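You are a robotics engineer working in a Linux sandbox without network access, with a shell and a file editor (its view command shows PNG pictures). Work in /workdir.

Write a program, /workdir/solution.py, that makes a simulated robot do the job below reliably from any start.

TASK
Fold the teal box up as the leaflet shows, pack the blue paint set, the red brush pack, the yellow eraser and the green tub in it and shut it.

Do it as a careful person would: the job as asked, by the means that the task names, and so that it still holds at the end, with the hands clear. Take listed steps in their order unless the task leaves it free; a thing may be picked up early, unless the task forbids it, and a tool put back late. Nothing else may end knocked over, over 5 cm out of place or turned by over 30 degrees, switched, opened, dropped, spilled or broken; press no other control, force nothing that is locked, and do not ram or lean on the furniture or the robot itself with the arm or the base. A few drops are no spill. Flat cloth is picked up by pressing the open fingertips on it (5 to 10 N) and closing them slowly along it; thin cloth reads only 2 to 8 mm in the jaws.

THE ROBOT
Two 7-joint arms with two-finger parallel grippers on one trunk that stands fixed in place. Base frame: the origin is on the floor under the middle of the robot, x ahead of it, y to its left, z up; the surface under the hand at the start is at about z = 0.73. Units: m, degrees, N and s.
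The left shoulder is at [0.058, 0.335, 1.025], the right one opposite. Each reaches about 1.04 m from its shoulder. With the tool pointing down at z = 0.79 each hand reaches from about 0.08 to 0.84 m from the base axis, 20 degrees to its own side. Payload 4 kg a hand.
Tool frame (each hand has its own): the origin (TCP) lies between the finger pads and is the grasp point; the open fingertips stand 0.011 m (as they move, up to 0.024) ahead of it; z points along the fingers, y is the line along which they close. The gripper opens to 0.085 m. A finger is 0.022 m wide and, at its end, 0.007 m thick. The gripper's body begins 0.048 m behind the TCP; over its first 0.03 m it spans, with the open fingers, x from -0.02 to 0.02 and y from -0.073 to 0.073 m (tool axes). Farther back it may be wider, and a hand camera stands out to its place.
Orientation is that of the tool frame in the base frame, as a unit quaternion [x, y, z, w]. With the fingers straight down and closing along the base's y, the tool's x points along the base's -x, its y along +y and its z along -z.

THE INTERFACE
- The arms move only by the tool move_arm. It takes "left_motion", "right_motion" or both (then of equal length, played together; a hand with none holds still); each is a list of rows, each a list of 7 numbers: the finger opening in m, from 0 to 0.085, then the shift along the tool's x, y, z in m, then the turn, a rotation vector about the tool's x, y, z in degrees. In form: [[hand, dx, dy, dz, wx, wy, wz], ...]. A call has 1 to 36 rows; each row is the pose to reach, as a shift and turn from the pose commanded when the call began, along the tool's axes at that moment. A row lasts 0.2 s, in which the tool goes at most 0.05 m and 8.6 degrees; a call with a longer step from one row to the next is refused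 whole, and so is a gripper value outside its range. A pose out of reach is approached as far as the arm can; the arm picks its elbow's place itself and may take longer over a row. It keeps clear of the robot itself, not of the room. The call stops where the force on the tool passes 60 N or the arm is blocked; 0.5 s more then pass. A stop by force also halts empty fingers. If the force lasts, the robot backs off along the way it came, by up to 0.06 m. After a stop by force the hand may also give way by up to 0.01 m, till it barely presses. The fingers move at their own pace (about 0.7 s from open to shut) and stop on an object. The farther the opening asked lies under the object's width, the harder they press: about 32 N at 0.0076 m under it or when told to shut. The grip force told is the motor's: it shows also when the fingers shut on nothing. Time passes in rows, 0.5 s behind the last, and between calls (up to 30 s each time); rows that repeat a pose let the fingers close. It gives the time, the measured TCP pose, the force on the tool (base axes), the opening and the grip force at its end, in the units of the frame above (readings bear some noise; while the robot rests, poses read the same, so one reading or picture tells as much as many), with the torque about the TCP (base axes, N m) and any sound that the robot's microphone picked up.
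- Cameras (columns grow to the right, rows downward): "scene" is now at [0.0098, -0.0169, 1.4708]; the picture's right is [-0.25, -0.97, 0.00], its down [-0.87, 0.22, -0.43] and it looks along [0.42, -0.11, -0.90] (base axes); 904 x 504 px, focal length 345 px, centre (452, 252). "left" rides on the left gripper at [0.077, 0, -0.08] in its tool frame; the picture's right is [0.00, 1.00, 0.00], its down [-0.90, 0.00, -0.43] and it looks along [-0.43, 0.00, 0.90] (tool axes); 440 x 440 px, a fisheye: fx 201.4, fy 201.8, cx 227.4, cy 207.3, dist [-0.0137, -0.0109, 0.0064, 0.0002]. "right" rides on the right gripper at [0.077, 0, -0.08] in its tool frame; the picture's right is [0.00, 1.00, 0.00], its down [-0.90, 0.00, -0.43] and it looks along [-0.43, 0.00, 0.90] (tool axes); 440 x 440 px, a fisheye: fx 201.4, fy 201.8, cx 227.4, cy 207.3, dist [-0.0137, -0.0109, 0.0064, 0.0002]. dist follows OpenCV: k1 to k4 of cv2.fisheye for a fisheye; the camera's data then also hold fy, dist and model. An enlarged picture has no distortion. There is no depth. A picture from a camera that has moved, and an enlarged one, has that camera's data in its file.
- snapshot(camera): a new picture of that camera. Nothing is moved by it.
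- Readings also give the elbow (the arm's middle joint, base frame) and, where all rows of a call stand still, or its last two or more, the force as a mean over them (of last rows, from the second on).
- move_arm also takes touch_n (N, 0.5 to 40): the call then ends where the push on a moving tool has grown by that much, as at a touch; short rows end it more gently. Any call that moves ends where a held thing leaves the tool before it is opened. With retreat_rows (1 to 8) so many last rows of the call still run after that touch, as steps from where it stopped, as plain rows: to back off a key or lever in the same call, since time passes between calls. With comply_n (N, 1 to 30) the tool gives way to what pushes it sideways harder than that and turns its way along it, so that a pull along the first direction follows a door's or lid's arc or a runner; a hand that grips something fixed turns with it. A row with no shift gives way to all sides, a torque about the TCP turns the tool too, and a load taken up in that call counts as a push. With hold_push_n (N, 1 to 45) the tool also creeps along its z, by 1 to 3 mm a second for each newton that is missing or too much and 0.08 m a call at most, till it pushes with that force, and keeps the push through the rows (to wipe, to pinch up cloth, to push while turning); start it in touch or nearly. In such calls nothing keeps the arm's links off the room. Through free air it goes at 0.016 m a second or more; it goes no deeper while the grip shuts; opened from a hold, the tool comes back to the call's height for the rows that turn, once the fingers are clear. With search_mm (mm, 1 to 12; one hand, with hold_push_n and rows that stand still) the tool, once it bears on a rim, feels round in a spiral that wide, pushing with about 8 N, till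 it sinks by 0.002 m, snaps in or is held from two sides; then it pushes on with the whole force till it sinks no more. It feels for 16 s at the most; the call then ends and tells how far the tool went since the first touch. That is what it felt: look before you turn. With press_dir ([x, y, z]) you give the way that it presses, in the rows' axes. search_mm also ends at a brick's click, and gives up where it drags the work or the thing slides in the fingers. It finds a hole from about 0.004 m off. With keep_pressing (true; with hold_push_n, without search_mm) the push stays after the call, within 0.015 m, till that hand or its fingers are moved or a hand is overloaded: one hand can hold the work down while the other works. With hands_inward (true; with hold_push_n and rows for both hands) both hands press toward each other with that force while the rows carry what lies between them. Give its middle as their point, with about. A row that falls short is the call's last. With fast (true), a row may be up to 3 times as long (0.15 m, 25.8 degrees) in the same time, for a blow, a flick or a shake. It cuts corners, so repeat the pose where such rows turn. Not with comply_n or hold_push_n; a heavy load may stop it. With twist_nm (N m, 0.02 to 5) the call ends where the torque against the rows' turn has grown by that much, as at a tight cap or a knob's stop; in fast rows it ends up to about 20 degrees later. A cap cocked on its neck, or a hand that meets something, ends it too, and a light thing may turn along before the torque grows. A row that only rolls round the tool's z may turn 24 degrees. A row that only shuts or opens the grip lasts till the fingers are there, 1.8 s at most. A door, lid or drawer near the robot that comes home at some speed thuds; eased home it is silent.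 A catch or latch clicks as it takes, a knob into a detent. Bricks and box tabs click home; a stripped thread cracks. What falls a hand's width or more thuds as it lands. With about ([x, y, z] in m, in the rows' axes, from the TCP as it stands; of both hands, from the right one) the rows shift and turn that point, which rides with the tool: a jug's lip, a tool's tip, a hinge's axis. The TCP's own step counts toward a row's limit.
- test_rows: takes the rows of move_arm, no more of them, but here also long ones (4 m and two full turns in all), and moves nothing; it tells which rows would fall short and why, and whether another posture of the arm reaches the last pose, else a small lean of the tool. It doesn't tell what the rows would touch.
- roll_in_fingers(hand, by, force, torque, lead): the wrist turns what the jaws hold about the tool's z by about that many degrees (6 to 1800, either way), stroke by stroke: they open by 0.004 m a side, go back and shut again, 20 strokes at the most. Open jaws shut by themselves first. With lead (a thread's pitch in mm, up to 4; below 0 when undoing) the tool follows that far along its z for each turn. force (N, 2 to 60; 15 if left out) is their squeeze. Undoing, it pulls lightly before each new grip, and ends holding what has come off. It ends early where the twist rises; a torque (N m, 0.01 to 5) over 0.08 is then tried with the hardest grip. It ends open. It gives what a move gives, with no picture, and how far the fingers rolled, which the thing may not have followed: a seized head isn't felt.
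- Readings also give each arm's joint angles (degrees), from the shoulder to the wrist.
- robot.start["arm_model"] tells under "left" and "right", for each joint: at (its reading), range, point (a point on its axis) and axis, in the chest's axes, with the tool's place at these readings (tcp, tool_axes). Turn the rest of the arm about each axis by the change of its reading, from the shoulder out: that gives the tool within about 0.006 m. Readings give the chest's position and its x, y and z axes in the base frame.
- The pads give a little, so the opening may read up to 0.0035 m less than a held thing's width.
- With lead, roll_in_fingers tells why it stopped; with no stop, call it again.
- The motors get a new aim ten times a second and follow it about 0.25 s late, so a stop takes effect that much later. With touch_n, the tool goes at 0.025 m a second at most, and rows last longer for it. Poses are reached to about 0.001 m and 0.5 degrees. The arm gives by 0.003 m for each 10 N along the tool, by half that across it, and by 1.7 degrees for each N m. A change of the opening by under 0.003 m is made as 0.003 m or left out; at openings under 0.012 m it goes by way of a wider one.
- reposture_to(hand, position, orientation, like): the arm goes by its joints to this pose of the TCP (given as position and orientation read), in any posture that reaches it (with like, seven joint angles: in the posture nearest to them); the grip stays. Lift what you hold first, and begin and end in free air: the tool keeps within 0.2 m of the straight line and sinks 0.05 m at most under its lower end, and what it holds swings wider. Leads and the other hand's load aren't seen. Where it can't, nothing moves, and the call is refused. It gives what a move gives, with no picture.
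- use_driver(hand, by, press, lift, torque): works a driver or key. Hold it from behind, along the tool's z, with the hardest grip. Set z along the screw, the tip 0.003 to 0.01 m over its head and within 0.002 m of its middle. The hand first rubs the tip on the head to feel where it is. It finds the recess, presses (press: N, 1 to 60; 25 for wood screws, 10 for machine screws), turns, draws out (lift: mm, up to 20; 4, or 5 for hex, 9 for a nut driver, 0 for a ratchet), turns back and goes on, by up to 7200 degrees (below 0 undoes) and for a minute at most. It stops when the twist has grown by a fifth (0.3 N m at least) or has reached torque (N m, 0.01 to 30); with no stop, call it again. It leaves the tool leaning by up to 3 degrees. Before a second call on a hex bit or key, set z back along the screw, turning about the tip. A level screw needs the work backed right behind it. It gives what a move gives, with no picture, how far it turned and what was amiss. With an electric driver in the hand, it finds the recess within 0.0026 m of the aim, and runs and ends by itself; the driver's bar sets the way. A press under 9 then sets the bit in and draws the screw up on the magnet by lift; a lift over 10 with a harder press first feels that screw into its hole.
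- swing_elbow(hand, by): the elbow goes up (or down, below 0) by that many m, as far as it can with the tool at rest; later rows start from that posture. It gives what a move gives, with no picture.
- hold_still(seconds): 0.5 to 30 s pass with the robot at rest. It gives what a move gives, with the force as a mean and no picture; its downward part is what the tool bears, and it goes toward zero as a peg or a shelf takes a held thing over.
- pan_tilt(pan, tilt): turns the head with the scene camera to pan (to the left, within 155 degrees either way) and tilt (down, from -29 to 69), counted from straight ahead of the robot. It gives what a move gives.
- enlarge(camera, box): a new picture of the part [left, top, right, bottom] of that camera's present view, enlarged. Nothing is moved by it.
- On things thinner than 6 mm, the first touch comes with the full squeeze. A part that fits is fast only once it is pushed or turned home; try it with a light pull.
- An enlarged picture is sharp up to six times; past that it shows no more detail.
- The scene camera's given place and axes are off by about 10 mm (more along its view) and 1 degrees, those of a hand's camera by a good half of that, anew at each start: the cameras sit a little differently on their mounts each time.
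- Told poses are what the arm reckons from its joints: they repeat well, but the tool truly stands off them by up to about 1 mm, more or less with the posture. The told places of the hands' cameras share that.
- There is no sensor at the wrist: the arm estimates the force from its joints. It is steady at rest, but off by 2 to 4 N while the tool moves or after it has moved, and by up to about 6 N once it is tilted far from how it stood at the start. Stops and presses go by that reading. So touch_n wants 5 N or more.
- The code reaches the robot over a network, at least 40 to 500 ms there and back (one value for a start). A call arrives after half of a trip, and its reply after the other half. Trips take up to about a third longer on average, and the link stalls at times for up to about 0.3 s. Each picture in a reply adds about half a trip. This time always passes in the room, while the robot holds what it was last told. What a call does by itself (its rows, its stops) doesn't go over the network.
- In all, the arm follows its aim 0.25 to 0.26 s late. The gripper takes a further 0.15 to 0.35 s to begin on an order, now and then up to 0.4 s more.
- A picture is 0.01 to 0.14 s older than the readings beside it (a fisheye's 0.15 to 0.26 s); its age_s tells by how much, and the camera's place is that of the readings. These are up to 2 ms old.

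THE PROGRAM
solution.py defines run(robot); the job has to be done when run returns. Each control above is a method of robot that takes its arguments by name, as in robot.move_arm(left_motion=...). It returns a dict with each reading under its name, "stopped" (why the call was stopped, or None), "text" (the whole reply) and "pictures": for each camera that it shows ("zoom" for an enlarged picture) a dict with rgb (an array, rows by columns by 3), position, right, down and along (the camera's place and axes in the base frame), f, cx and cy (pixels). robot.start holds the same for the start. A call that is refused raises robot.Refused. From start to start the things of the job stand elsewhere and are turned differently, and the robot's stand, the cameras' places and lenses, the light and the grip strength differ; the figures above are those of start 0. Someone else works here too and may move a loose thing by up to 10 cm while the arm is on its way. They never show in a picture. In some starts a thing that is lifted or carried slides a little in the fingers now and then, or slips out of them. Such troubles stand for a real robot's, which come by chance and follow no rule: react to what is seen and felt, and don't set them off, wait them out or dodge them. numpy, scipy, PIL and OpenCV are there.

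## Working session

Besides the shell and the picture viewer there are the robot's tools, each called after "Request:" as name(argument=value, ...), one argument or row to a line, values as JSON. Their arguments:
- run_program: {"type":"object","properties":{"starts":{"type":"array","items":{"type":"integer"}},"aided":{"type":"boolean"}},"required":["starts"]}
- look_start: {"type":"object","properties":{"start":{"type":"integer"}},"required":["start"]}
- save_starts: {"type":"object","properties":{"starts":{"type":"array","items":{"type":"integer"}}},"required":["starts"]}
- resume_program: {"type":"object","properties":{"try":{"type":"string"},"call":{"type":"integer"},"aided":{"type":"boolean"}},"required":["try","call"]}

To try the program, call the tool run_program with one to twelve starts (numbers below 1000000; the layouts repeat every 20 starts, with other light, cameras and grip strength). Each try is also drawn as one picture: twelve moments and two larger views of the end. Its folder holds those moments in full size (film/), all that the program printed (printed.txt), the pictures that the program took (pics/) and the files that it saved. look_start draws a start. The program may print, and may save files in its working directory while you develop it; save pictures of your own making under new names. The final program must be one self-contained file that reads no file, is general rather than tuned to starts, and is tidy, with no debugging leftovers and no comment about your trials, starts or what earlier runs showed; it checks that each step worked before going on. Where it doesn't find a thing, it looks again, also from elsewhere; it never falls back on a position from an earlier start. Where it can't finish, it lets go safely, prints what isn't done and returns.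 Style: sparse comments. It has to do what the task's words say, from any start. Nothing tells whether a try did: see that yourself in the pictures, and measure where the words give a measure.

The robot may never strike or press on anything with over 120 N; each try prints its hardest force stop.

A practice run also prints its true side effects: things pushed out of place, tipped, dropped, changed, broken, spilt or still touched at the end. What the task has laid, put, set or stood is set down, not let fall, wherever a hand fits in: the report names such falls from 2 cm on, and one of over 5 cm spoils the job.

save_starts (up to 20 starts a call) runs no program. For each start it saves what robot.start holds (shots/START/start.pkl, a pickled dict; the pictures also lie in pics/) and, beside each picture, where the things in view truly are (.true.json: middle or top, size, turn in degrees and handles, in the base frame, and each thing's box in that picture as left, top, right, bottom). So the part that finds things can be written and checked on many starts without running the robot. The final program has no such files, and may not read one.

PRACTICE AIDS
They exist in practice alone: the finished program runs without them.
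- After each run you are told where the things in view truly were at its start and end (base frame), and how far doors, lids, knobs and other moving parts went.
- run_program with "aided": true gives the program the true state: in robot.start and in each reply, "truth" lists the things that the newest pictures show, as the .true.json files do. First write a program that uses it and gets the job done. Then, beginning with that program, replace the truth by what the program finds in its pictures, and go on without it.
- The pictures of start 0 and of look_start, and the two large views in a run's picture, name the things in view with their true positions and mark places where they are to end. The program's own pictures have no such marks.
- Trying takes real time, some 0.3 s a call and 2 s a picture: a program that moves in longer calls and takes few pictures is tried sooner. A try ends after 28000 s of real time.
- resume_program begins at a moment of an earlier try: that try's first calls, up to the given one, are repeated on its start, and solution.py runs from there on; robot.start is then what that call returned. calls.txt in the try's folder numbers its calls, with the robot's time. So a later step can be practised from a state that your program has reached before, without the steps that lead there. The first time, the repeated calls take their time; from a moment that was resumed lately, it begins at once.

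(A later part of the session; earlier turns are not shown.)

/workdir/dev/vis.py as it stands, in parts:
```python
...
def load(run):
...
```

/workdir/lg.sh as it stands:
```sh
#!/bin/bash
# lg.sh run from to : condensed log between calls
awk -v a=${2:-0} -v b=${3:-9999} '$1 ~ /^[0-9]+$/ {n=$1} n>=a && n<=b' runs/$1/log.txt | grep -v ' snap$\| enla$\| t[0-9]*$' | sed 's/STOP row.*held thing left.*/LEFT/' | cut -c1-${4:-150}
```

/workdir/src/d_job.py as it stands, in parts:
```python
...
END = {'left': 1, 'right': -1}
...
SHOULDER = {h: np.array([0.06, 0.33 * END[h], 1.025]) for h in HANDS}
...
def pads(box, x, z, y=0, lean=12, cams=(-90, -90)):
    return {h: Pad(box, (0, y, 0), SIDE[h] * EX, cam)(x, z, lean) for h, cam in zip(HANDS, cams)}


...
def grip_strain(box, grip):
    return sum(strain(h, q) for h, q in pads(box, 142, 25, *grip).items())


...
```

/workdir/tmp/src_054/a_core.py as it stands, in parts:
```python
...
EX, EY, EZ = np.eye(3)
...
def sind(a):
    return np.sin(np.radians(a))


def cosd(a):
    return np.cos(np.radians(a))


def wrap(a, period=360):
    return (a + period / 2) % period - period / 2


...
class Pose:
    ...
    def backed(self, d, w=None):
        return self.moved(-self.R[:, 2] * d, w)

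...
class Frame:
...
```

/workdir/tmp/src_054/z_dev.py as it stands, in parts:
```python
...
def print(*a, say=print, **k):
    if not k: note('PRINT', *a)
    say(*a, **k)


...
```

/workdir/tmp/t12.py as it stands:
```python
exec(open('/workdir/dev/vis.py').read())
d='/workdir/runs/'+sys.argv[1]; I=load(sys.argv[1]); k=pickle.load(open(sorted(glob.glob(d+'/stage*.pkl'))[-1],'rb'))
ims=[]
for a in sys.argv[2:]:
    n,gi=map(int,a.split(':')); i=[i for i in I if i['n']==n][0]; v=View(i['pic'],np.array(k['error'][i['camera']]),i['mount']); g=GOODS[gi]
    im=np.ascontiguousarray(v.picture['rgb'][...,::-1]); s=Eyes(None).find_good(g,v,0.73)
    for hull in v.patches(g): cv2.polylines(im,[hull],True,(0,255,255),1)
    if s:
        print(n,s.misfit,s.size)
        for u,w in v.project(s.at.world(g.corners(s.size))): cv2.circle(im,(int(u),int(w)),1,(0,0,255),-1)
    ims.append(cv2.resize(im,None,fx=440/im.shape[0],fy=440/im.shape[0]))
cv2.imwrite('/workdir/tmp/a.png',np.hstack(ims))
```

```bash
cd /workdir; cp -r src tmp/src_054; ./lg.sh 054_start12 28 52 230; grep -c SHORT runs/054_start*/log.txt
```

```text
== stage 1 place_blank (after call 28)
 29 aside:721 t79 L(135,494,285.9) w0.0 g13
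 30 aside:721 t80 R(-138,-107,285.4) w0.0 g19
 32 place_blank:807 t89 L(-104,110,92.1) e(24,40,19) w30.1 R(102,54,91.9) e(-26,-16,19) w30.1 STOP row 19 left: arm was blocked arm near other 
 34 carry:782 t92 L(-112,94,67.2) e(16,24,39) w30.1 R(118,64,50.2) e(-9,-6,22) w30.1
 35 carry:782 test
    SHORT {'left': [55.0, 60.0, -28.0, 57.0, 37.0, 72.0, -23.0], 'right': [-4.0, 72.0, -66.0, 60.0, 57.0, 90.0, -116.0]} left hand would fall short: row 1 (row 1: the arm would meet the other arm; short by 0.026 m and 2.0 degrees;
 36 carry:793 t94 L(-129,95,68.1) w30.1 R(136,64,50.7) w30.1
 37 carry:794 t96 L(-99,225,158.1) w30.1 R(136,64,80.9) w30.1
 38 aside:721 t99 L(135,495,285.9) w0.0 g21
 39 aside:721 t103 R(-139,-106,285.8) w0.0 g19
 41 place_blank:807 t109 L(-119,82,80.1) e(8,12,7) w30.1 R(128,69,73.8) w30.1
 42 place_blank:807 test
    SHORT {'left': [58.0, 60.0, -26.0, 52.0, 36.0, 75.0, -19.0], 'right': [-3.0, 73.0, -72.0, 56.0, 61.0, 96.0, -115.0]} left hand would fall short: row 1 (row 1: the arm would meet the other arm; short by 0.016 m and 2.0 degrees;
 44 carry:782 t113 L(-122,78,61.7) e(5,8,34) w30.1 R(128,69,51.2) e(1,-1,23) w30.1
 45 carry:782 test
    SHORT {'left': [47.0, 78.0, -78.0, 51.0, 82.0, 95.0, -32.0], 'right': [-3.0, 75.0, -71.0, 57.0, 62.0, 94.0, -116.0]} left hand would fall short: row 1 (row 1: the arm would meet the other arm; short by 0.033 m and 1.0 degrees;
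 46 carry:793 t114 L(-122,78,61.3) e(18,0,-0) w30.1 R(128,69,50.7) e(-18,0,-0) w30.1 STOP row 2 left: arm was blocked arm near other a
 47 carry:794 t117 L(-92,208,151.5) w30.1 R(128,70,80.6) w30.1
 48 aside:721 t120 L(70,409,252.2) e(-67,-86,-33) w0.0 g20 STOP row 12 left: arm was blocked forearm on some
 50 aside:721 t129 R(-138,-105,284.9) w0.0 g20
 52 place_blank:807 t136 L(-121,79,79.5) e(7,9,6) w30.1 R(128,71,73.0) w30.1
runs/054_start10/log.txt:0
runs/054_start12/log.txt:33
runs/054_start4/log.txt:0
runs/054_start7/log.txt:1
```

View /workdir/runs/054_start12/film.png

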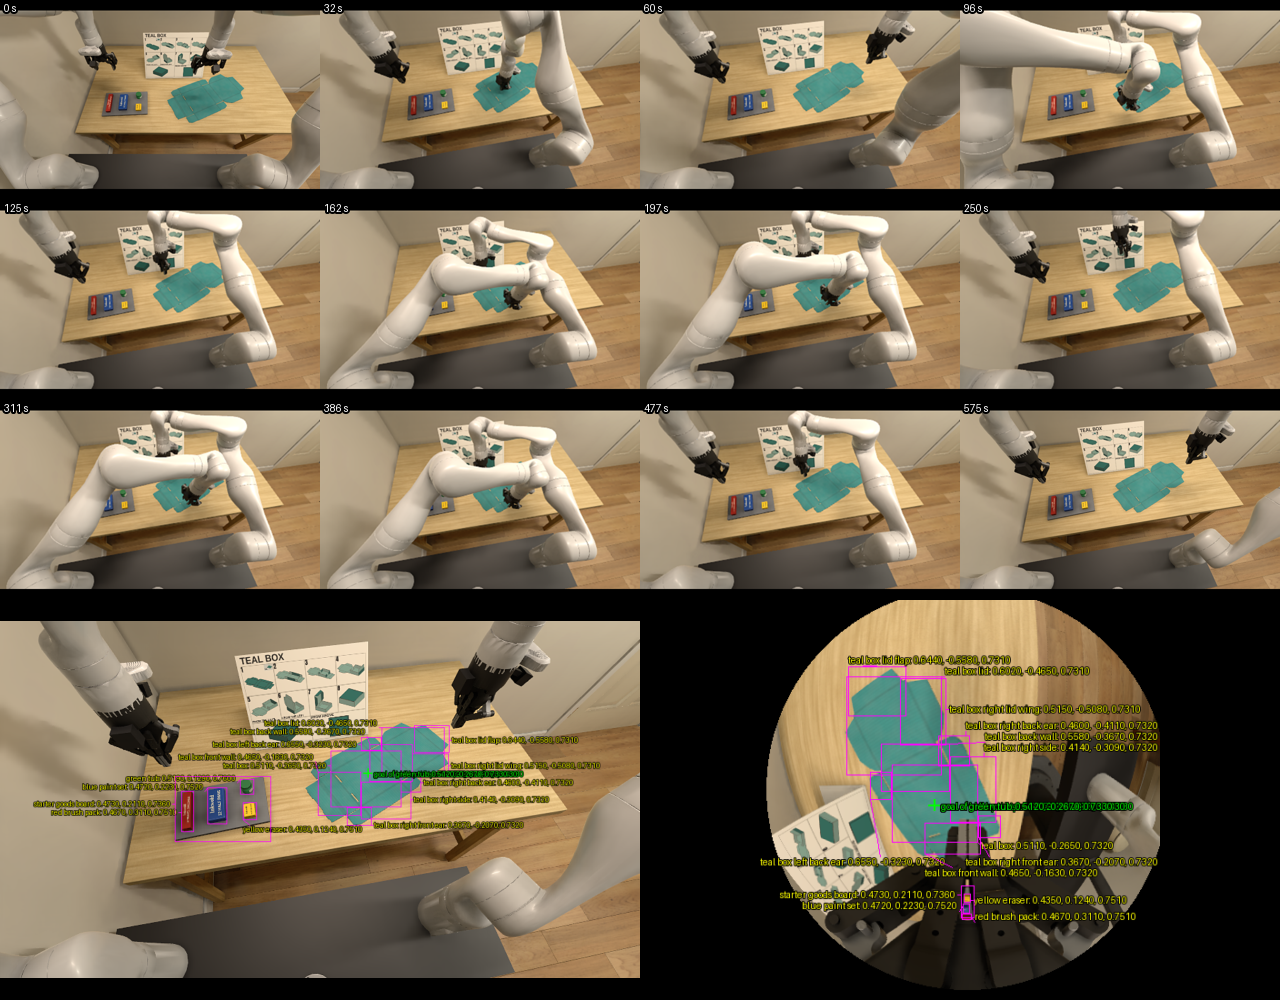

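```bash
cd /workdir && grep -h "!! hard" runs/05[34]*/log.txt | sed 's/.*!!/!!/' | sort | uniq -c | head; grep -h "STOP" runs/054_start12/log.txt | sed 's/.*STOP//' | cut -c8- | sort | uniq -c; cat dev/fake.py | head -70; python3 - <<'E'
import pickle,glob,numpy as np
from scipy.spatial.transform import Rotation as Rot
np.set_printoptions(precision=3,suppress=True)
for r in ('053_start10','054_start10','054_start12','053_start1','053_start4','054_start4','054_start7'):
    I=pickle.load(open('/workdir/runs/%s/index.pkl'%r,'rb')); k=0
    for i in I:
        L=i['last']
        if 'place_blank' in i['where'] and L['left_position'][1]<0 and k<2:
            k+=1; o=[]
            for h in ('left','right'):
                R=Rot.from_quat(L[h+'_orientation']).as_matrix(); o+=['W',np.array(L[h+'_position'])-0.31*R[:,2],'E',np.array(L[h+'_elbow'])]
            print(r,i['n'],*o)
E
```

```text
      1 !! hardest press  112 N
      1 !! hardest press  39 N
      1 !! hardest press  50 N
      1 !! hardest press  67 N
     16  left: arm was blocked arm near other 
      1  left: arm was blocked forearm on some
      2  left: arm was blocked upper arm on so
      1  left: arm was blocked upper arm on so !! hardest press  50 N
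      1  right: force on tool changed by as mu
     22 left: arm was blocked arm near other a
"""Kinematic dry run: python3 dev/fake.py [start] [xc yc]"""
import sys, json, glob, pickle, runpy, os, copy, traceback, numpy as np
from scipy.spatial.transform import Rotation as Rot
from scipy.spatial import cKDTree
sys.path.insert(0, '/workdir/dev'); from arm import Arm
NAMES = 'right side,left side,right front ear,left front ear,right back ear,left back ear,front wall,wall top,inner wall,back wall,lid,lid flap,right lid wing,left lid wing'.split(',')
def box(x, y, z, n=5):
    g = np.stack(np.meshgrid(*[np.linspace(a, b, max(2, int(abs(b - a) / 9) + 1)) for a, b in (x, y, z)]), -1).reshape(-1, 3); return g
def cloud(w):
    w = w * 500; t = 24 - 13 * (w / 42.5) ** 2
    P = [box((-19, 19), (-40, 40), (-100, -48)), box((-52, -29), (-17, 17), (-118, -82)), box((64, 97), (-14, 14), (-112, -81)), box((35, 78), (-45, 45), (-162, -134))]
    a = np.linspace(0, 6.28, 20)
    P += [np.c_[39 * np.cos(a), 39 * np.sin(a), 0 * a + z] for z in range(-350, -95, 12)]
    for s in (-1, 1):
        P += [box((-11, 11), (s * w, s * (w + 12)), (t - 37, t))]
        for k in np.linspace(0, 1, 6):
            P += [box((-17, 17), (s * ((w + 25) * (1 - k) + (61 + w / 5) * k),) * 2, ((t - 49) * (1 - k) + (-62 - w / 2) * k,) * 2)]
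    return np.vstack(P) / 1000
class Fake:
    class Refused(Exception): pass
    def __init__(s, n, at=None):
        s.start = pickle.load(open(f'/workdir/shots/{n}/start.pkl', 'rb'))
        T = json.load(open(glob.glob(f'/workdir/shots/{n}/pics/*scene*.true.json')[0]))['things']
        T = [t for t in T if 'now' not in t] + [{'name': 'teal box ' + k, 'now': 70.0} for k in NAMES]
        if at:
            b = [t for t in T if t['name'] == 'teal box'][0]; b['centre'][:2] = at[:2]; b['yaw'] = -180 + (at[2] if len(at) > 2 else 0)
        s.start['truth'] = T; s.st = dict(s.start); s.t = 0; s.n = 0; s.seen = set()
        s.arm = {h: Arm(s.start, h) for h in ('left', 'right')}
        s.q = {h: np.array(s.start[h + '_joint angles']) for h in s.arm}
        s.P = {h: (np.array(s.start[h + '_position']), Rot.from_quat(s.start[h + '_orientation']).as_matrix(), 0.085) for h in s.arm}
    def warn(s, kind, msg):
        where = '>'.join('%s:%d' % (f.name, f.lineno) for f in traceback.extract_stack() if 'solution' in f.filename and f.name not in ('go', 'jump', 'call', 'run', 'move', 'both'))
        if (kind, where) not in s.seen: s.seen.add((kind, where)); print('call', s.n, kind, msg, where)
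    def check(s, hs):
        for h in hs:
            p, R, w = s.P[h]; s.q[h], e = s.arm[h].ik(p, R, s.q[h])
            d = np.linalg.norm(p - 0.3095 * R[:, 2] - [0.06, 0.33 if h == 'left' else -0.33, 1.025])
            if not 0.25 < d < 0.707: s.warn('wrist ' + h, '%.3f' % d)
            if e > 0.002: s.warn('reach ' + h, '%.3f q%s' % (e, np.round(s.q[h]).tolist()))
        C = {h: cloud(s.P[h][2]) @ s.P[h][1].T + s.P[h][0] for h in s.P}
        d = cKDTree(C['left']).query(C['right'])[0].min()
        if d < 0.015: s.warn('hands', '%.0f mm' % (d * 1000))
    def reply(s):
        s.n += 1; r = dict(s.st); r.update(clock=s.t, stopped=None, text='', pictures={})
        for h, (p, R, w) in s.P.items():
            r[h + '_position'] = p.tolist(); r[h + '_orientation'] = Rot.from_matrix(R).as_quat().tolist(); r[h + '_grip_width'] = w; r[h + '_joint angles'] = s.q[h].tolist()
        return r
    def move_arm(s, left_motion=None, right_motion=None, **kw):
        M = {h: np.array(m) for h, m in (('left', left_motion), ('right', right_motion)) if m is not None}; P0 = dict(s.P)
        n = len(next(iter(M.values()))); assert 1 <= n <= 36 and all(len(m) == n for m in M.values())
        for i in range(n):
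            for h, m in M.items():
                p, R, _ = P0[h]; p2, R2 = p + R @ m[i, 1:4], R @ Rot.from_rotvec(m[i, 4:], degrees=True).as_matrix()
                rv = Rot.from_matrix(s.P[h][1].T @ R2).as_rotvec(degrees=True)
                assert np.linalg.norm(p2 - s.P[h][0]) < 0.0501 and (np.linalg.norm(rv) < 8.6 or np.linalg.norm(rv[:2]) < 1e-3 and abs(rv[2]) < 24) and 0 <= m[i, 0] <= 0.085
                s.P[h] = (p2, R2, m[i, 0])
            if i % 2 == (n - 1) % 2: s.check(M)
        s.t += n * 0.2 + 0.8; r = s.reply()
        fn = [f.name for f in traceback.extract_stack()]
        if 'touch_n' in kw and 'survey' in fn:
            p, R, w = s.P['right']; s.P['right'] = (p + [0, 0, 0.0326], R, w); r = s.reply(); r['stopped'] = 'touch at row 5'
        if 'place_blank' in fn and len(M) == 2:
            a, b = s.P['left'][0], s.P['right'][0]
            if max(a[2], b[2]) < 0.77:
                t = [t for t in s.start['truth'] if t['name'] == 'teal box'][0]; t['centre'][:2] = ((a + b) / 2)[:2].tolist(); t['yaw'] = np.degrees(np.arctan2(*(b - a)[1::-1])) - 180
        return r
    def reposture_to(s, hand, position, orientation, like=None):
        s.P[hand] = (np.array(position), Rot.from_quat(orientation).as_matrix(), s.P[hand][2])
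        if like is not None: s.q[hand] = np.array(like)
        s.check([hand]); s.t += 4; return s.reply()
053_start10 31 W [ 0.379 -0.209  1.13 ] E [0.32  0.079 1.241] W [ 0.69  -0.072  1.136] E [ 0.441 -0.259  1.188]
053_start10 38 W [ 0.327 -0.183  1.149] E [0.316 0.106 1.273] W [ 0.671 -0.237  1.141] E [ 0.411 -0.373  1.253]
054_start10 33 W [ 0.379 -0.208  1.131] E [0.32  0.08  1.243] W [ 0.689 -0.07   1.136] E [ 0.443 -0.26   1.184]
054_start10 45 W [ 0.314 -0.208  1.128] E [0.311 0.08  1.252] W [ 0.709 -0.227  1.128] E [ 0.437 -0.365  1.208]
054_start12 33 W [ 0.319 -0.239  1.15 ] E [0.273 0.053 1.259] W [ 0.642 -0.148  1.149] E [ 0.417 -0.345  1.247]
054_start12 43 W [ 0.309 -0.269  1.137] E [0.261 0.025 1.235] W [ 0.662 -0.12   1.131] E [ 0.46  -0.361  1.151]
053_start1 31 W [ 0.319 -0.129  1.13 ] E [0.328 0.141 1.289] W [ 0.626 -0.371  1.13 ] E [ 0.39  -0.205  1.254]
053_start1 40 W [ 0.255 -0.194  1.069] E [0.273 0.054 1.261] W [ 0.647 -0.196  1.096] E [ 0.373 -0.156  1.245]
053_start4 31 W [ 0.196 -0.133  1.129] E [0.26  0.108 1.321] W [ 0.584 -0.198  1.129] E [ 0.322 -0.139  1.293]
053_start4 40 W [ 0.188 -0.161  1.07 ] E [0.101 0.022 1.309] W [ 0.572 -0.08   1.101] E [ 0.306 -0.09   1.268]
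054_start4 33 W [ 0.197 -0.135  1.129] E [0.265 0.108 1.317] W [ 0.586 -0.198  1.129] E [ 0.322 -0.135  1.29 ]
054_start4 45 W [ 0.169 -0.149  1.13 ] E [0.085 0.062 1.348] W [ 0.562 -0.146  1.129] E [ 0.297 -0.113  1.296]
054_start7 34 W [ 0.325 -0.117  1.167] E [ 0.059 -0.     1.286] W [ 0.662 -0.153  1.158] E [ 0.385 -0.243  1.278]
054_start7 46 W [ 0.247 -0.161  1.131] E [0.046 0.012 1.3  ] W [ 0.641 -0.159  1.129] E [ 0.38  -0.244  1.284]
```

```bash
cd /workdir && cat tmp/t6.py | head -30; grep -n "!! hard" runs/05[34]*/log.txt | cut -c1-260; cat dev/arm.py
```

```text
exec(open('/workdir/dev/vis.py').read()); exec(open('/workdir/src/d_job.py').read())
tiles=[]
class R:
    def snapshot(s,camera): return {'pictures':{camera:st['pictures'][camera]}}
for n in range(20):
    st=pickle.load(open(f'/workdir/shots/{n}/start.pkl','rb'))
    e=Eyes(R()); b=e.find_blank(0.73); tb=Table(e.scene,0.73); t=time.time(); goal=workplace(tb)
    pinched = lambda y: max(0, 12 - tb.room(b.world([(150, y, 0)]))[0])
    grip = min(product((0, 35, -35, 70, -70), (12, 8)), key=lambda k: (grip_strain(b, k) + grip_strain(goal, k) + pinched(k[0]) + abs(k[0]) / 50 - k[1] / 4))
    way=route(tb,b,goal,grip)
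    print(n,'%.1fs'%(time.time()-t),b.o[:2].round(2),round(b.yaw),'->',goal.o[:2].round(2),goal.yaw,'room %.0f edge %.0f'%(tb.room(goal.world(ELBOW_ROOM)).min(),(goal.o[0]-tb.edge)*1000),grip,'strain %.0f %.0f pinch %.0f way %.0f'%(grip_strain(b,grip),grip_strain(goal,(35,12)),pinched(grip[0]),min(tb.room(w.world(RIM)).min() for w in way)))
runs/053_start4/log.txt:242:215 roll_front:942 t532 L(-2,171,70.2) e(-2,-14,16) w50.0 R(-1,-27,8.7) e(3,1,11) F(-0,-3,5) w50.4 box(0,-1 y-1 t0) STOP row 15 left: arm was blocked upper arm on so !! hardest press  39 N
runs/053_start4/log.txt:324:289 roll_front:944 t717 L(82,297,250.8) e(81,218,196) w50.0 R(3,-25,8.7) e(3,-2,14) F(-1,-3,5) w50.4 box(1,1 y-0 t0) STOP row 4 left: arm was blocked upper arm on som !! hardest press  67 N
runs/053_start4/log.txt:339:303 roll_front:942 t757 L(-5,169,120.6) e(-6,-16,67) w50.0 R(2,-25,8.7) e(3,2,14) w50.4 box(0,-0 y0 t0) STOP row 13 left: arm was blocked upper arm on so !! hardest press  112 N
runs/054_start12/log.txt:147:130 aside:721 t298 L(85,431,257.1) e(-52,-64,-28) w0.0 g20 STOP row 13 left: arm was blocked upper arm on so !! hardest press  50 N
import numpy as np, pickle
from scipy.spatial.transform import Rotation as Rot
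class Arm:
    def __init__(s, start, hand):
        m=start['arm_model'][hand]; s.at=np.array(m['at']); s.rng=np.array(m['range'])
        s.pt=np.array(m['point']); s.ax=np.array(m['axis']); s.ax/=np.linalg.norm(s.ax,axis=1)[:,None]
        s.tcp=np.array(m['tcp']); s.R0=np.array(m['tool_axes']).T
        s.c=np.array(start['chest position'])
    def fk(s,q):
        R=np.eye(3); t=s.c.copy(); P=[];A=[]
        for i in range(7):
            P.append(R@s.pt[i]+t); A.append(R@s.ax[i])
            r=Rot.from_rotvec(s.ax[i]*np.radians(q[i]-s.at[i])).as_matrix()
            t=t+R@(s.pt[i]-r@s.pt[i]); R=R@r
        return R@s.tcp+t, R@s.R0, np.array(P), np.array(A)
    def ik(s,p,R,q,n=60):
        q=np.array(q,float)
        for _ in range(n):
            pp,RR,P,A=s.fk(q)
            e=np.r_[p-pp,0.3*Rot.from_matrix(R@RR.T).as_rotvec()]
            if np.linalg.norm(e)<1e-4: break
            J=np.vstack([np.cross(A,pp-P).T,0.3*A.T])
            d=np.degrees(J.T@np.linalg.solve(J@J.T+1e-4*np.eye(6),e))
            d*=min(1,15/np.abs(d).max())
            q=np.clip(q+d,s.rng[:,0]+2,s.rng[:,1]-2)
        return q,np.linalg.norm(e)
```

```bash
cd /workdir && cat > tmp/t15.py <<'E'
import pickle,glob,sys,numpy as np
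from scipy.spatial.transform import Rotation as Rot
def swivel(L,h):
    S=np.array([0.058,0.335 if h=='left' else -0.335,1.025]); R=Rot.from_quat(L[h+'_orientation']).as_matrix(); W=np.array(L[h+'_position'])-0.31*R[:,2]
    a=(W-S)/np.linalg.norm(W-S); up=np.array([0,0,1.])-a*a[2]; up/=np.linalg.norm(up); out=np.cross(up,a)*(1 if h=='left' else -1); e=np.array(L[h+'_elbow'])-S
    return np.degrees(np.arctan2(e@out,e@up))
if __name__=='__main__':
  for r in sys.argv[1:]:
    I=pickle.load(open('/workdir/runs/%s/index.pkl'%r,'rb')); o=[]; last=-99
    for i in I:
        if i['n']-last>=14: last=i['n']; o.append('%d:%.0f/%.0f'%(i['n'],swivel(i['last'],'left'),swivel(i['last'],'right')))
    print(r,' '.join(o))
E
python3 tmp/t15.py 053_start4 054_start4 054_start7 054_start10 053_start1 054_start12; python3 - <<'E'
import pickle,numpy as np
s=pickle.load(open('/workdir/shots/0/start.pkl','rb'))
for h in ('left','right'): print({k:np.round(v,3).tolist() for k,v in s['arm_model'][h].items()})
E
```

```text
053_start4 5:6/-18 19:6/-8 40:-8/-29 54:-6/-27 71:-23/-10 85:-14/-16 106:-15/-16 124:-1/-8 138:13/-5 152:-15/-8 167:1/-7 203:-21/-7 226:-30/-6 250:-38/-3 275:16/-3 302:15/1 316:15/2
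054_start4 5:7/-17 19:7/-8 33:30/-32 54:-13/-17 75:-14/-21 96:-15/-21 114:-1/-15 128:13/-9 143:-15/-14 158:2/-14 176:-22/-13 191:-4/-19 205:-4/-5 222:-4/8 237:-2/-0 252:-3/-0 267:-11/-0 281:-32/-0 296:-34/-0 317:-12/-9
054_start7 5:8/-18 19:8/-13 34:-44/2 54:-32/-1 74:-27/-1 88:-28/6 112:-22/-2 139:-22/-2 160:-21/-3 181:-20/-3 199:-3/12 213:-4/8 228:-18/12 243:4/18 261:-18/18 287:-24/18 302:-9/-3 316:-9/18 333:-9/17 348:-12/-1 363:-15/-1 378:-9/-1 393:-27/-1 408:-8/-1 436:-7/-12 457:-9/-14
054_start10 5:8/-17 19:8/-15 33:32/40 54:10/19 79:9/22 100:10/20 118:28/32 137:25/38 160:34/39 176:10/39 191:21/20 205:21/60 222:21/53 237:22/22 252:28/22 266:10/22 281:9/22 296:21/22 311:8/10 326:20/10 341:10/10 356:25/10 384:32/9
053_start1 5:6/-18 19:6/-10 40:26/-30 64:-5/-21 85:-6/-21 103:11/-13 117:10/-7 132:-6/-12 147:14/-11 163:-13/-11 180:-16/-10 195:-1/-6 211:-1/1 229:-1/-10 247:-18/-10 261:-20/-10 279:-19/-9 293:-21/-9 311:-6/-9 325:-23/-9 339:-26/-9
054_start12 5:6/-18 19:6/-13 33:26/38 51:7/62 71:6/74 89:4/74 111:2/57 125:27/74 142:5/74 160:4/73 178:3/74 194:18/68 210:22/68 229:20/68 249:16/73Traceback (most recent call last):
  File "<stdin>", line 3, in <module>
    return _wrapfunc(a, 'round', decimals=decimals, out=out)
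    return _wrapit(obj, method, *args, **kwds)
    result = getattr(arr, method)(*args, **kwds)
numpy._core._exceptions._UFuncOutputCastingError: Cannot cast ufunc 'multiply' output from dtype('float64') to dtype('bool') with casting rule 'same_kind'
```

```bash
cd /workdir; cat > tmp/t16.py <<'E'
exec(open('/workdir/dev/vis.py').read()); exec(open('/workdir/src/d_job.py').read())
def elbow(h,W,psi):
    S=SHOULDER[h]; d=np.linalg.norm(W-S); a=(W-S)/d; up=EZ-a*a[2]; up/=np.linalg.norm(up); out=np.cross(up,a)*END[h]
    t=(d*d+0.421**2-0.314**2)/2/d; return S+a*t+np.sqrt(max(0,0.421**2-t*t))*(up*cosd(psi)+out*sind(psi))
def clear(P,pr=35,pl=12):
    L={}
    for h,psi in (('left',pl),('right',pr)):
        W=P[h].backed(0.31).p; E=elbow(h,W,psi); L[h]=np.vstack([np.linspace(a,b,20) for a,b in ((SHOULDER[h],E),(E,W),(W,P[h].backed(0.08).p))])
    return np.linalg.norm(L['left'][:,None]-L['right'],axis=2).min()*1000
if __name__=='__main__':
  for n in range(20):
    T=[t for t in json.load(open(glob.glob(f'/workdir/shots/{n}/pics/*scene*.true.json')[0]))['things'] if t['name']=='teal box'][0]
    b=Frame([*T['centre'][:2],0.73],wrap(T['yaw']+180))
    print(n,b.o[:2].round(2),round(b.yaw),' '.join('y%d:%3.0f/%3.0f/%3.0f s%2.0f'%(y,clear(pads(b,142,0,y)),clear(pads(b,142,60,y)),clear(pads(b,142,0,y),15),grip_strain(b,(y,12))) for y in (-35,0,35,70)))
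  for g in ((0.45,-0.19,0),(0.5,-0.21,-9),(0.4,-0.15,6),(0.39,-0.12,9)):
    b=Frame([*g[:2],0.73],g[2]); print(g,' '.join('y%d:%3.0f/%3.0f/%3.0f s%2.0f'%(y,clear(pads(b,142,0,y)),clear(pads(b,142,60,y)),clear(pads(b,142,0,y),-25),grip_strain(b,(y,12))) for y in (-35,0,35,70)))
E
python3 tmp/t16.py; python3 - <<'E'
import pickle,numpy as np
s=pickle.load(open('/workdir/shots/0/start.pkl','rb'))
for h in ('left','right'): print({k:(np.round(np.array(v,float),3).tolist() if k in('range','point','at','tcp') else '') for k,v in s['arm_model'][h].items()})
E
```

```text
0 [ 0.52 -0.21] -33 y-35:285/281/260 s 0 y0:298/298/277 s 0 y35:298/298/290 s 0 y70:298/298/298 s 0
1 [ 0.47 -0.25] -38 y-35:270/270/249 s 0 y0:295/294/272 s 0 y35:298/298/293 s 0 y70:298/298/298 s 0
2 [ 0.48 -0.11] 9 y-35:144/134/127 s 0 y0:162/152/142 s 0 y35:178/169/157 s 0 y70:192/184/171 s 0
3 [ 0.49 -0.14] -18 y-35:258/254/235 s 0 y0:278/273/252 s 0 y35:294/288/267 s 0 y70:298/298/278 s 0
4 [ 0.39 -0.17] -10 y-35:190/192/174 s 0 y0:218/219/200 s 0 y35:245/245/225 s 0 y70:271/269/249 s 0
5 [ 0.39 -0.05] -8 y-35:270/269/249 s 0 y0:294/292/271 s 0 y35:298/298/290 s 0 y70:298/298/298 s 0
6 [ 0.44 -0.29] -23 y-35:171/169/153 s 1 y0:196/195/177 s 0 y35:221/219/201 s 0 y70:245/242/223 s 0
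7 [ 0.5  -0.15] 9 y-35:120/107/106 s 0 y0:137/126/120 s 0 y35:153/144/135 s 0 y70:169/160/149 s 0
8 [ 0.46 -0.17] -16 y-35:225/222/204 s 0 y0:248/244/225 s 0 y35:269/264/244 s 0 y70:287/282/261 s 0
9 [ 0.5 -0.2] -37 y-35:298/298/282 s 0 y0:298/298/298 s 0 y35:298/298/298 s 0 y70:298/298/298 s 0
10 [ 0.54 -0.14] 24 y-35: 38/  7/ 37 s21 y0: 48/ 26/ 45 s19 y35: 61/ 45/ 55 s19 y70: 76/ 63/ 65 s21
11 [ 0.55 -0.19] -38 y-35:298/298/298 s 0 y0:298/298/298 s 0 y35:298/298/298 s 0 y70:298/298/298 s 2
12 [ 0.51 -0.26] 24 y-35: 70/ 38/ 82 s70 y0: 68/ 38/ 76 s35 y35: 68/ 38/ 72 s 0 y70: 74/ 47/ 74 s 0
13 [ 0.44 -0.16] -10 y-35:204/201/184 s 0 y0:228/225/206 s 0 y35:250/246/227 s 0 y70:271/266/246 s 0
14 [ 0.56 -0.17] 8 y-35: 75/ 62/ 64 s23 y0: 88/ 77/ 75 s27 y35: 98/ 87/ 85 s32 y70:102/ 85/ 94 s39
15 [ 0.5  -0.08] -5 y-35:220/213/197 s 0 y0:233/226/210 s 0 y35:242/234/220 s 4 y70:244/235/224 s21
16 [ 0.35 -0.14] 24 y-35: 78/ 71/ 70 s63 y0:100/ 95/ 87 s50 y35:123/121/108 s28 y70:148/146/131 s10
17 [ 0.5  -0.18] 25 y-35: 65/ 33/ 66 s 0 y0: 72/ 44/ 71 s 0 y35: 82/ 60/ 78 s 0 y70: 96/ 78/ 88 s 0
18 [ 0.56 -0.19] -37 y-35:298/298/288 s 0 y0:298/298/298 s 0 y35:298/298/298 s 0 y70:298/298/298 s15
19 [ 0.52 -0.16] 1 y-35:143/132/125 s 0 y0:159/149/140 s 0 y35:173/164/153 s 0 y70:185/177/165 s 6
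(0.45, -0.19, 0) y-35:142/135/ 78 s 0 y0:164/158/ 92 s 0 y35:186/180/106 s 0 y70:207/201/121 s 0
(0.5, -0.21, -9) y-35:170/162/ 95 s 0 y0:189/182/108 s 0 y35:207/201/122 s 0 y70:224/217/135 s 0
(0.4, -0.15, 6) y-35:141/138/ 77 s12 y0:165/162/ 93 s 0 y35:189/186/109 s 0 y70:213/210/124 s 0
(0.39, -0.12, 9) y-35:150/146/ 83 s 1 y0:174/170/ 98 s 0 y35:198/194/113 s 0 y70:221/217/127 s 0
{'at': [-20.05, 32.71, -40.96, 82.55, 21.76, 72.79, 157.17], 'range': [[-175.0, 175.0], [-126.0, 126.0], [-175.0, 175.0], [2.0, 145.0], [-175.0, 175.0], [-117.0, 117.0], [-175.0, 175.0]], 'point': [[0.06, 0.33, -0.128], [0.058, 0.335, 0.0], [0.163, 0.38, 0.177], [0.268, 0.413, 0.356], [0.45, 0.33, 0.297], [0.543, 0.291, 0.266], [0.543, 0.291, 0.098]], 'axis': '', 'slides': '', 'tcp': [0.543, 0.291, -0.044], 'tool_axes': ''}
{'at': [5.1, 34.48, -34.14, 74.16, 19.04, 76.95, 141.23], 'range': [[-175.0, 175.0], [-126.0, 126.0], [-175.0, 175.0], [2.0, 145.0], [-175.0, 175.0], [-117.0, 117.0], [-175.0, 175.0]], 'point': [[0.06, -0.33, -0.128], [0.06, -0.335, 0.0], [0.18, -0.331, 0.173], [0.295, -0.316, 0.349], [0.45, -0.184, 0.304], [0.53, -0.119, 0.28], [0.53, -0.119, 0.112]], 'axis': '', 'slides': '', 'tcp': [0.53, -0.119, -0.03], 'tool_axes': ''}
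```

```bash
cd /workdir && grep "== stage\|PRINT\|MOVED\|SHORT\|ERR" runs/054_start7/log.txt | cut -c1-110; echo; grep "good\|held\|PRINT" runs/054_start10/log.txt | cut -c1-100 | head -36; grep "good\|held\|PRINT" runs/054_start7/log.txt | cut -c1-100
```

```text
== stage 0 survey (after call 0)
== stage 1 place_blank (after call 28)
    SHORT {'left': [92.0, 51.0, 60.0, 88.0, -39.0, 61.0, 41.0], 'right': [16.0, 53.0, -1.0, 59.0, -1.0, 78.0, 
    saw MOVED to 0.444 -0.160 0
== stage 2 fold_sides (after call 85)
== stage 3 fold_ears (after call 181)
    saw ERR(-3,-1 y-0) S- 88/88 S+ 84/84
== stage 4 fold_front (after call 226)
    saw ERR(-2,-1 y-0)
    saw ERR(-3,-1 y-0)
    saw ERR(-3,-1 y0) F 87/90
    saw ERR(-3,-1 y0) F 87/89
== stage 5 raise_back (after call 295)
    saw ERR(-2,-1 y0) EB- 92/91 EB+ 92/92
    saw ERR(-2,-1 y0)
    saw ERR(-3,-1 y0)
    saw ERR(-3,-2 y0) B 2/-0 L 21/-0 P 3/1
    saw ERR(-3,-1 y-0) B 37/90 L 19/16 P -3/-1
== stage 6 fold_lid (after call 316)
    saw ERR(-3,-1 y-0) B 37/90 L 7/8 W- 88/88
    saw ERR(-3,-1 y-0) W- 88/88
    saw ERR(-3,-0 y-0) B 38/90 L 10/11 W+ 86/87
    saw ERR(-2,-0 y-0) W+ 86/87
    saw ERR(-3,-1 y0) B 11/12 L 11/16 P 80/81
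    saw ERR(-3,-1 y0) P 80/81
== stage 7 pack (after call 345)
== stage 8 shut (after call 420)
    saw ERR(-2,-3 y-1) B 5/-0 L 22/30 MOVED to 0.471 -0.130 -3
PRINT Trouble: shutting the lid
    saw ERR(-2,-3 y-0) B 2/0 L 27/30 P 73/73 W- 87/86 W+ 89/87
    saw ERR(-2,-3 y-1) B 85/88 L 95/92

 77 park:698 t186 L(-87,34,85.5) e(-92,-136,-25) w30.0 R(12,-55,54.5) e(12,107,-57) w49.8 box(5,-0 y
 98 park:698 t236 L(-16,55,58.2) e(-16,-107,-53) w49.0 R(87,-35,85.0) e(92,135,-25) w29.6 STOP row 3
183 park:698 t444 L(-0,169,109.7) w0.0 g27 R(-1,-27,56.9) e(-2,132,-56) w49.0 STOP row 3 right: held
233 park:698 t595 L(-5,31,57.1) e(-5,-130,-55) w49.8 box(-1,1 y0 t0) STOP row 3 left: held thing lef
    good m0.3 red brush pack [-116.  369.] z12 err [-1.  1.] y0 foot12
    good m0.3 red brush pack [-115.  368.] z12 err [0. 0.] y0 foot12
    held red brush pack [  1. -57.] z66 err [ 0. -1.] y-0 foot64
248 pack_good:1182 snap
    good m0.4 red brush pack [  0. -57.] z3 err [-0. -0.] y0 foot3
    good m0.5 blue paint set [-77. 447.] z12 err [-1.  2.] y1 foot12
    good m0.6 blue paint set [-77. 446.] z12 err [-1.  0.] y1 foot12
    held blue paint set [ 1. -5.] z66 err [ 0. -1.] y0 foot66
263 pack_good:1182 snap
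    good blue paint set None 
    good blue paint set None 
    good m2.1 blue paint set [ 5. -4.] z3 err [ 4. -2.] y1 foot3
    good m0.6 blue paint set [ 1. -5.] z3 err [ 1. -1.] y-1 foot3
    held blue paint set [-0. -4.] z66 err [ 0. -2.] y0 foot67
279 pack_good:1182 snap
    good blue paint set None 
    good blue paint set None 
    good m2.0 blue paint set [ 5. -2.] z3 err [ 4. -2.] y1 foot3
    good blue paint set None 
    good blue paint set None 
    good m2.0 blue paint set [ 5. -2.] z3 err [ 5. -2.] y1 foot3
    good m0.7 blue paint set [-1. -3.] z3 err [-1. -1.] y-1 foot3
    held blue paint set [ 1. -3.] z66 err [-1. -1.] y-0 foot66
300 pack_good:1182 snap
    good blue paint set None 
    good blue paint set None 
    good m2.0 blue paint set [ 6. -3.] z3 err [ 5. -2.] y1 foot3
    good blue paint set None 
PRINT Trouble: packing the blue paint set
    good blue paint set None 
    good m2.0 blue paint set [ 6. -3.] z3 err [ 5. -2.] y1 foot3
    good blue paint set None 
110 park:698 t251 L(-86,35,85.1) e(-91,-135,-25) w30.0 R(12,-55,40.7) e(12,108,-70) w49.2 STOP row 3
137 park:698 t311 L(-87,35,85.9) e(-91,-135,-25) w30.0 R(11,-55,41.8) e(11,108,-69) w49.7 box(2,-2 y
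158 park:698 t360 L(-86,35,84.9) e(-91,-135,-26) w30.0 R(12,-55,41.9) e(12,108,-69) w49.7 box(1,-0 y
179 park:698 t408 L(-17,55,41.2) e(-17,-108,-70) w49.9 R(87,-35,84.0) e(92,135,-26) w29.5 STOP row 3
200 park:698 t456 L(0,190,109.5) e(0,20,-0) w0.0 g16 R(-2,-49,57.8) e(-2,112,-54) w49.7 STOP row 3 r
220 park:698 t504 L(-1,28,55.5) e(-1,-133,-56) w49.9 R(-1,-189,109.2) e(-1,-19,-1) w0.0 g15 STOP row
252 roll_front:956 t585 L(0,71,41.4) e(0,-9,21) w34.3 R(0,-26,7.9) e(1,-2,13) F(-1,1,7) w50.4 STOP r
264 roll_front:955 t616 L(-1,71,39.3) w34.1 R(-0,-27,7.8) e(1,1,13) F(-1,1,7) w50.4 T64 I57 F90 EF+ 
278 roll_front:956 t651 L(-0,80,19.5) w17.3 R(-0,-26,7.9) e(1,2,13) F(-1,1,6) w50.4 T72 I94 EF+ 90 S
294 park:698 t682 L(-0,170,109.9) w0.0 g16 R(-2,-28,41.4) e(-2,130,-72) w49.9 box(-3,-2 y0 t0) STOP 
344 park:698 t831 L(-6,31,56.0) e(-6,-130,-56) w49.7 STOP row 3 left: held thing left tool; commande
    good m0.3 red brush pack [ 98. 345.] z12 err [1. 2.] y0 foot12
    good m0.3 red brush pack [ 97. 346.] z12 err [-0.  2.] y1 foot12
352 put:1153 t842 L(84,284,73.4) e(84,339,1) w22.1 STOP row 5 left: held thing left tool; commanded 
    good m0.3 red brush pack [ 99. 340.] z12 err [1. 1.] y-0 foot12
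    good m0.3 red brush pack [ 96. 340.] z12 err [-1.  2.] y0 foot12
    held red brush pack [ -1. -57.] z66 err [-1.  0.] y0 foot65
367 pack_good:1182 snap
    good m0.4 red brush pack [ -1. -55.] z3 err [-1.  2.] y-0 foot3
    good m2.8 blue paint set [ 66. 425.] z12 err [-0.  0.] y-2 foot12
    good m0.5 blue paint set [ 65. 426.] z12 err [-0.  1.] y0 foot12
    held blue paint set [-2. -3.] z66 err [-1.  1.] y0 foot65
382 pack_good:1182 snap
    good m0.5 blue paint set [-1. -3.] z3 err [0. 0.] y0 foot3
    good m2.8 yellow eraser [ 66. 532.] z12 err [-3.  2.] y0 foot12
    good m0.4 yellow eraser [ 70. 532.] z12 err [1. 2.] y1 foot12
    held yellow eraser [-29.  44.] z66 err [-0. -1.] y1 foot65
397 pack_good:1182 snap
    good m0.4 yellow eraser [-28.  43.] z3 err [ 0. -3.] y1 foot3
    good m0.2 green tub [ -8. 501.] z12 err [0. 2.] y-16 foot12
    good m0.4 green tub [ -8. 501.] z12 err [1. 2.] y-21 foot12
    good m1.2 green tub [ 31. 419.] z12 err [-0.  0.] y-22 foot12
    good m0.3 green tub [ 32. 420.] z12 err [0. 1.] y-21 foot12
    held green tub [29. 43.] z66 err [ 0. -4.] y-13 foot67
419 pack_good:1182 snap
    good m1.0 green tub [29. 47.] z3 err [-1. -2.] y73 foot3
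PRINT Trouble: shutting the lid
```

```bash
cd /workdir && ./lg.sh 054_start7 32 62 150 | grep -v "aside\|:79[34]"; echo ...; ./lg.sh 054_start7 111 160 140 | grep -v "hold:70[68]\|park"; python3 tmp/t12.py 054_start10 263:1 265:1 287:1
```

```text
 32 place_blank:807 t86 L(-106,67,108.0) e(22,67,35) w30.0 R(98,-32,99.0) e(-30,-31,26) w30.0
 33 place_blank:807 test
    SHORT {'left': [92.0, 51.0, 60.0, 88.0, -39.0, 61.0, 41.0], 'right': [16.0, 53.0, -1.0, 59.0, -1.0, 78.0, -98.0]} every row is in reach
 35 carry:782 t88 L(-127,0,28.4) w30.0 R(127,0,28.9) w30.0
 36 carry:784 t89 L(-126,0,2.7) w29.5 R(127,0,3.8) w29.5
 37 carry:785 t91 L(-117,-1,8.0) e(-7,-1,-1) F(-10,-1,-1) w31.9 g5 R(115,-1,9.9) e(4,-1,1) F(6,0,-1) w31.9 g4
 38 carry:789 t96 L(-162,-4,5.8) w30.0 R(56,-40,3.8) w30.0 box(-58,-1 y-9 t0)
    saw MOVED to 0.444 -0.160 0
 45 place_blank:807 t110 L(-128,-0,73.2) w30.0 R(127,0,72.0) w30.0 box(-2,-0 y-0 t0)
 47 carry:782 t112 L(-127,-0,27.6) w30.0 R(128,-0,27.4) w30.0
 48 carry:784 t113 L(-127,0,2.7) w30.0 R(126,-0,3.8) w30.0
 49 carry:785 t115 L(-110,-0,9.5) w30.0 R(109,0,9.5) w30.0 box(-8,-2 y1 t0)
 55 place_blank:807 t129 L(-128,-0,72.4) w30.0 R(127,0,73.1) w30.0 box(-2,-0 y-0 t0)
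 57 carry:782 t131 L(-127,1,28.4) w30.0 R(127,-0,28.7) w30.0
 58 carry:784 t132 L(-126,-1,2.7) w30.0 R(127,-1,3.5) F(-2,0,5) w30.0
 59 carry:785 t134 L(-110,-1,9.0) w30.0 R(110,0,9.0) w30.0 box(-7,-1 y0 t0)
...
    saw S- 0/0
113 bend_side:846 t256 L(-126,34,92.9) w30.0
116 hold:709 t259 R(17,-55,11.7) e(-1,0,-2) w49.2
117 hold:712 t260 R(18,-55,5.5) e(0,0,7) F(-4,1,15) w51.1 g3
118 hold:714 t262 R(17,-55,5.1) e(4,1,12) F(-0,2,26) w54.5 g7
120 crack:832 t264 L(-127,35,28.1) w30.0
121 crack:834 t266 L(-112,34,5.5) e(-1,-1,2) w30.5
122 crack:835 t270 L(-84,34,37.8) w30.0
123 crack:839 t272 L(-126,34,28.0) w30.0
124 crack:832 t272 L(-127,34,28.1) w30.0
125 crack:834 t274 L(-112,34,5.7) e(-1,-1,3) w30.5
126 crack:835 t279 L(-83,35,35.0) w30.0
127 crack:839 t280 L(-127,36,27.6) w30.0
128 crack:832 t281 L(-127,36,27.8) w30.0
129 crack:834 t284 L(-118,35,2.7) e(-7,-0,-0) F(-10,0,3) w31.9 g4
130 crack:835 t288 L(-81,35,33.0) w30.0 R(21,-58,4.8) e(8,-2,12) F(3,-1,22) w54.7 g8 box(7,-2 y-2 t0) S- 2
131 crack:839 t289 L(-127,35,27.5) w30.0
132 bend_side:856 t291 L(-112,35,4.7) w30.0
133 bend_side:857 t294 L(-85,34,35.4) w30.0
134 bend_side:859 t297 L(-32,34,24.7) w30.0
135 bend_side:866 t308 box(5,-2 y-2 t0)
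136 bend_side:867 t310 L(-87,35,84.5) w30.0
    saw S- 3/3
140 bend_side:846 t317 L(-127,36,92.5) w30.0 box(-2,-1 y0 t0)
143 hold:709 t320 R(17,-55,12.4) w49.7
144 hold:712 t321 R(19,-55,5.5) e(1,0,7) F(-2,1,16) w51.6 g3
145 hold:714 t323 R(17,-55,5.1) e(5,1,13) F(-0,3,27) w54.5 g8
147 crack:832 t324 L(-127,36,27.8) w30.0
148 crack:834 t327 L(-118,35,2.9) e(-6,-0,-0) F(-11,1,1) w31.9 g4
149 crack:835 t331 L(-92,36,40.7) e(-8,1,3) F(-13,2,6) w32.9 g6 box(3,-0 y-2 t0) S- 52
150 crack:838 t335 L(-88,34,38.9) e(-4,-1,1) F(-8,-1,2) w31.2 g3 S- 58
151 crack:839 t337 L(-127,35,28.4) w30.0 S- 30
152 bend_side:856 t338 L(-112,35,4.3) w30.0 S- 20
153 bend_side:857 t341 L(-88,35,35.0) e(-3,-0,1) F(-6,0,-0) w31.2 g2 S- 58
154 bend_side:859 t344 L(-32,34,31.5) e(-0,-1,7) F(-4,0,10) w30.7 S- 138 EF- -6 EB- -6
155 bend_side:865 t345 L(-31,34,27.8) e(-1,-1,9) F(-6,2,14) w31.7 g3 S- 144 EF- -18 EB- -18
156 bend_side:866 t356 S- 147 EF- -29 EB- -29
157 bend_side:867 t359 L(-87,35,82.3) w30.0 S- 87 EF- -14 EB- -14
    saw S- 87/87
287 2.0579898691328786 (112, 52, 21)
```

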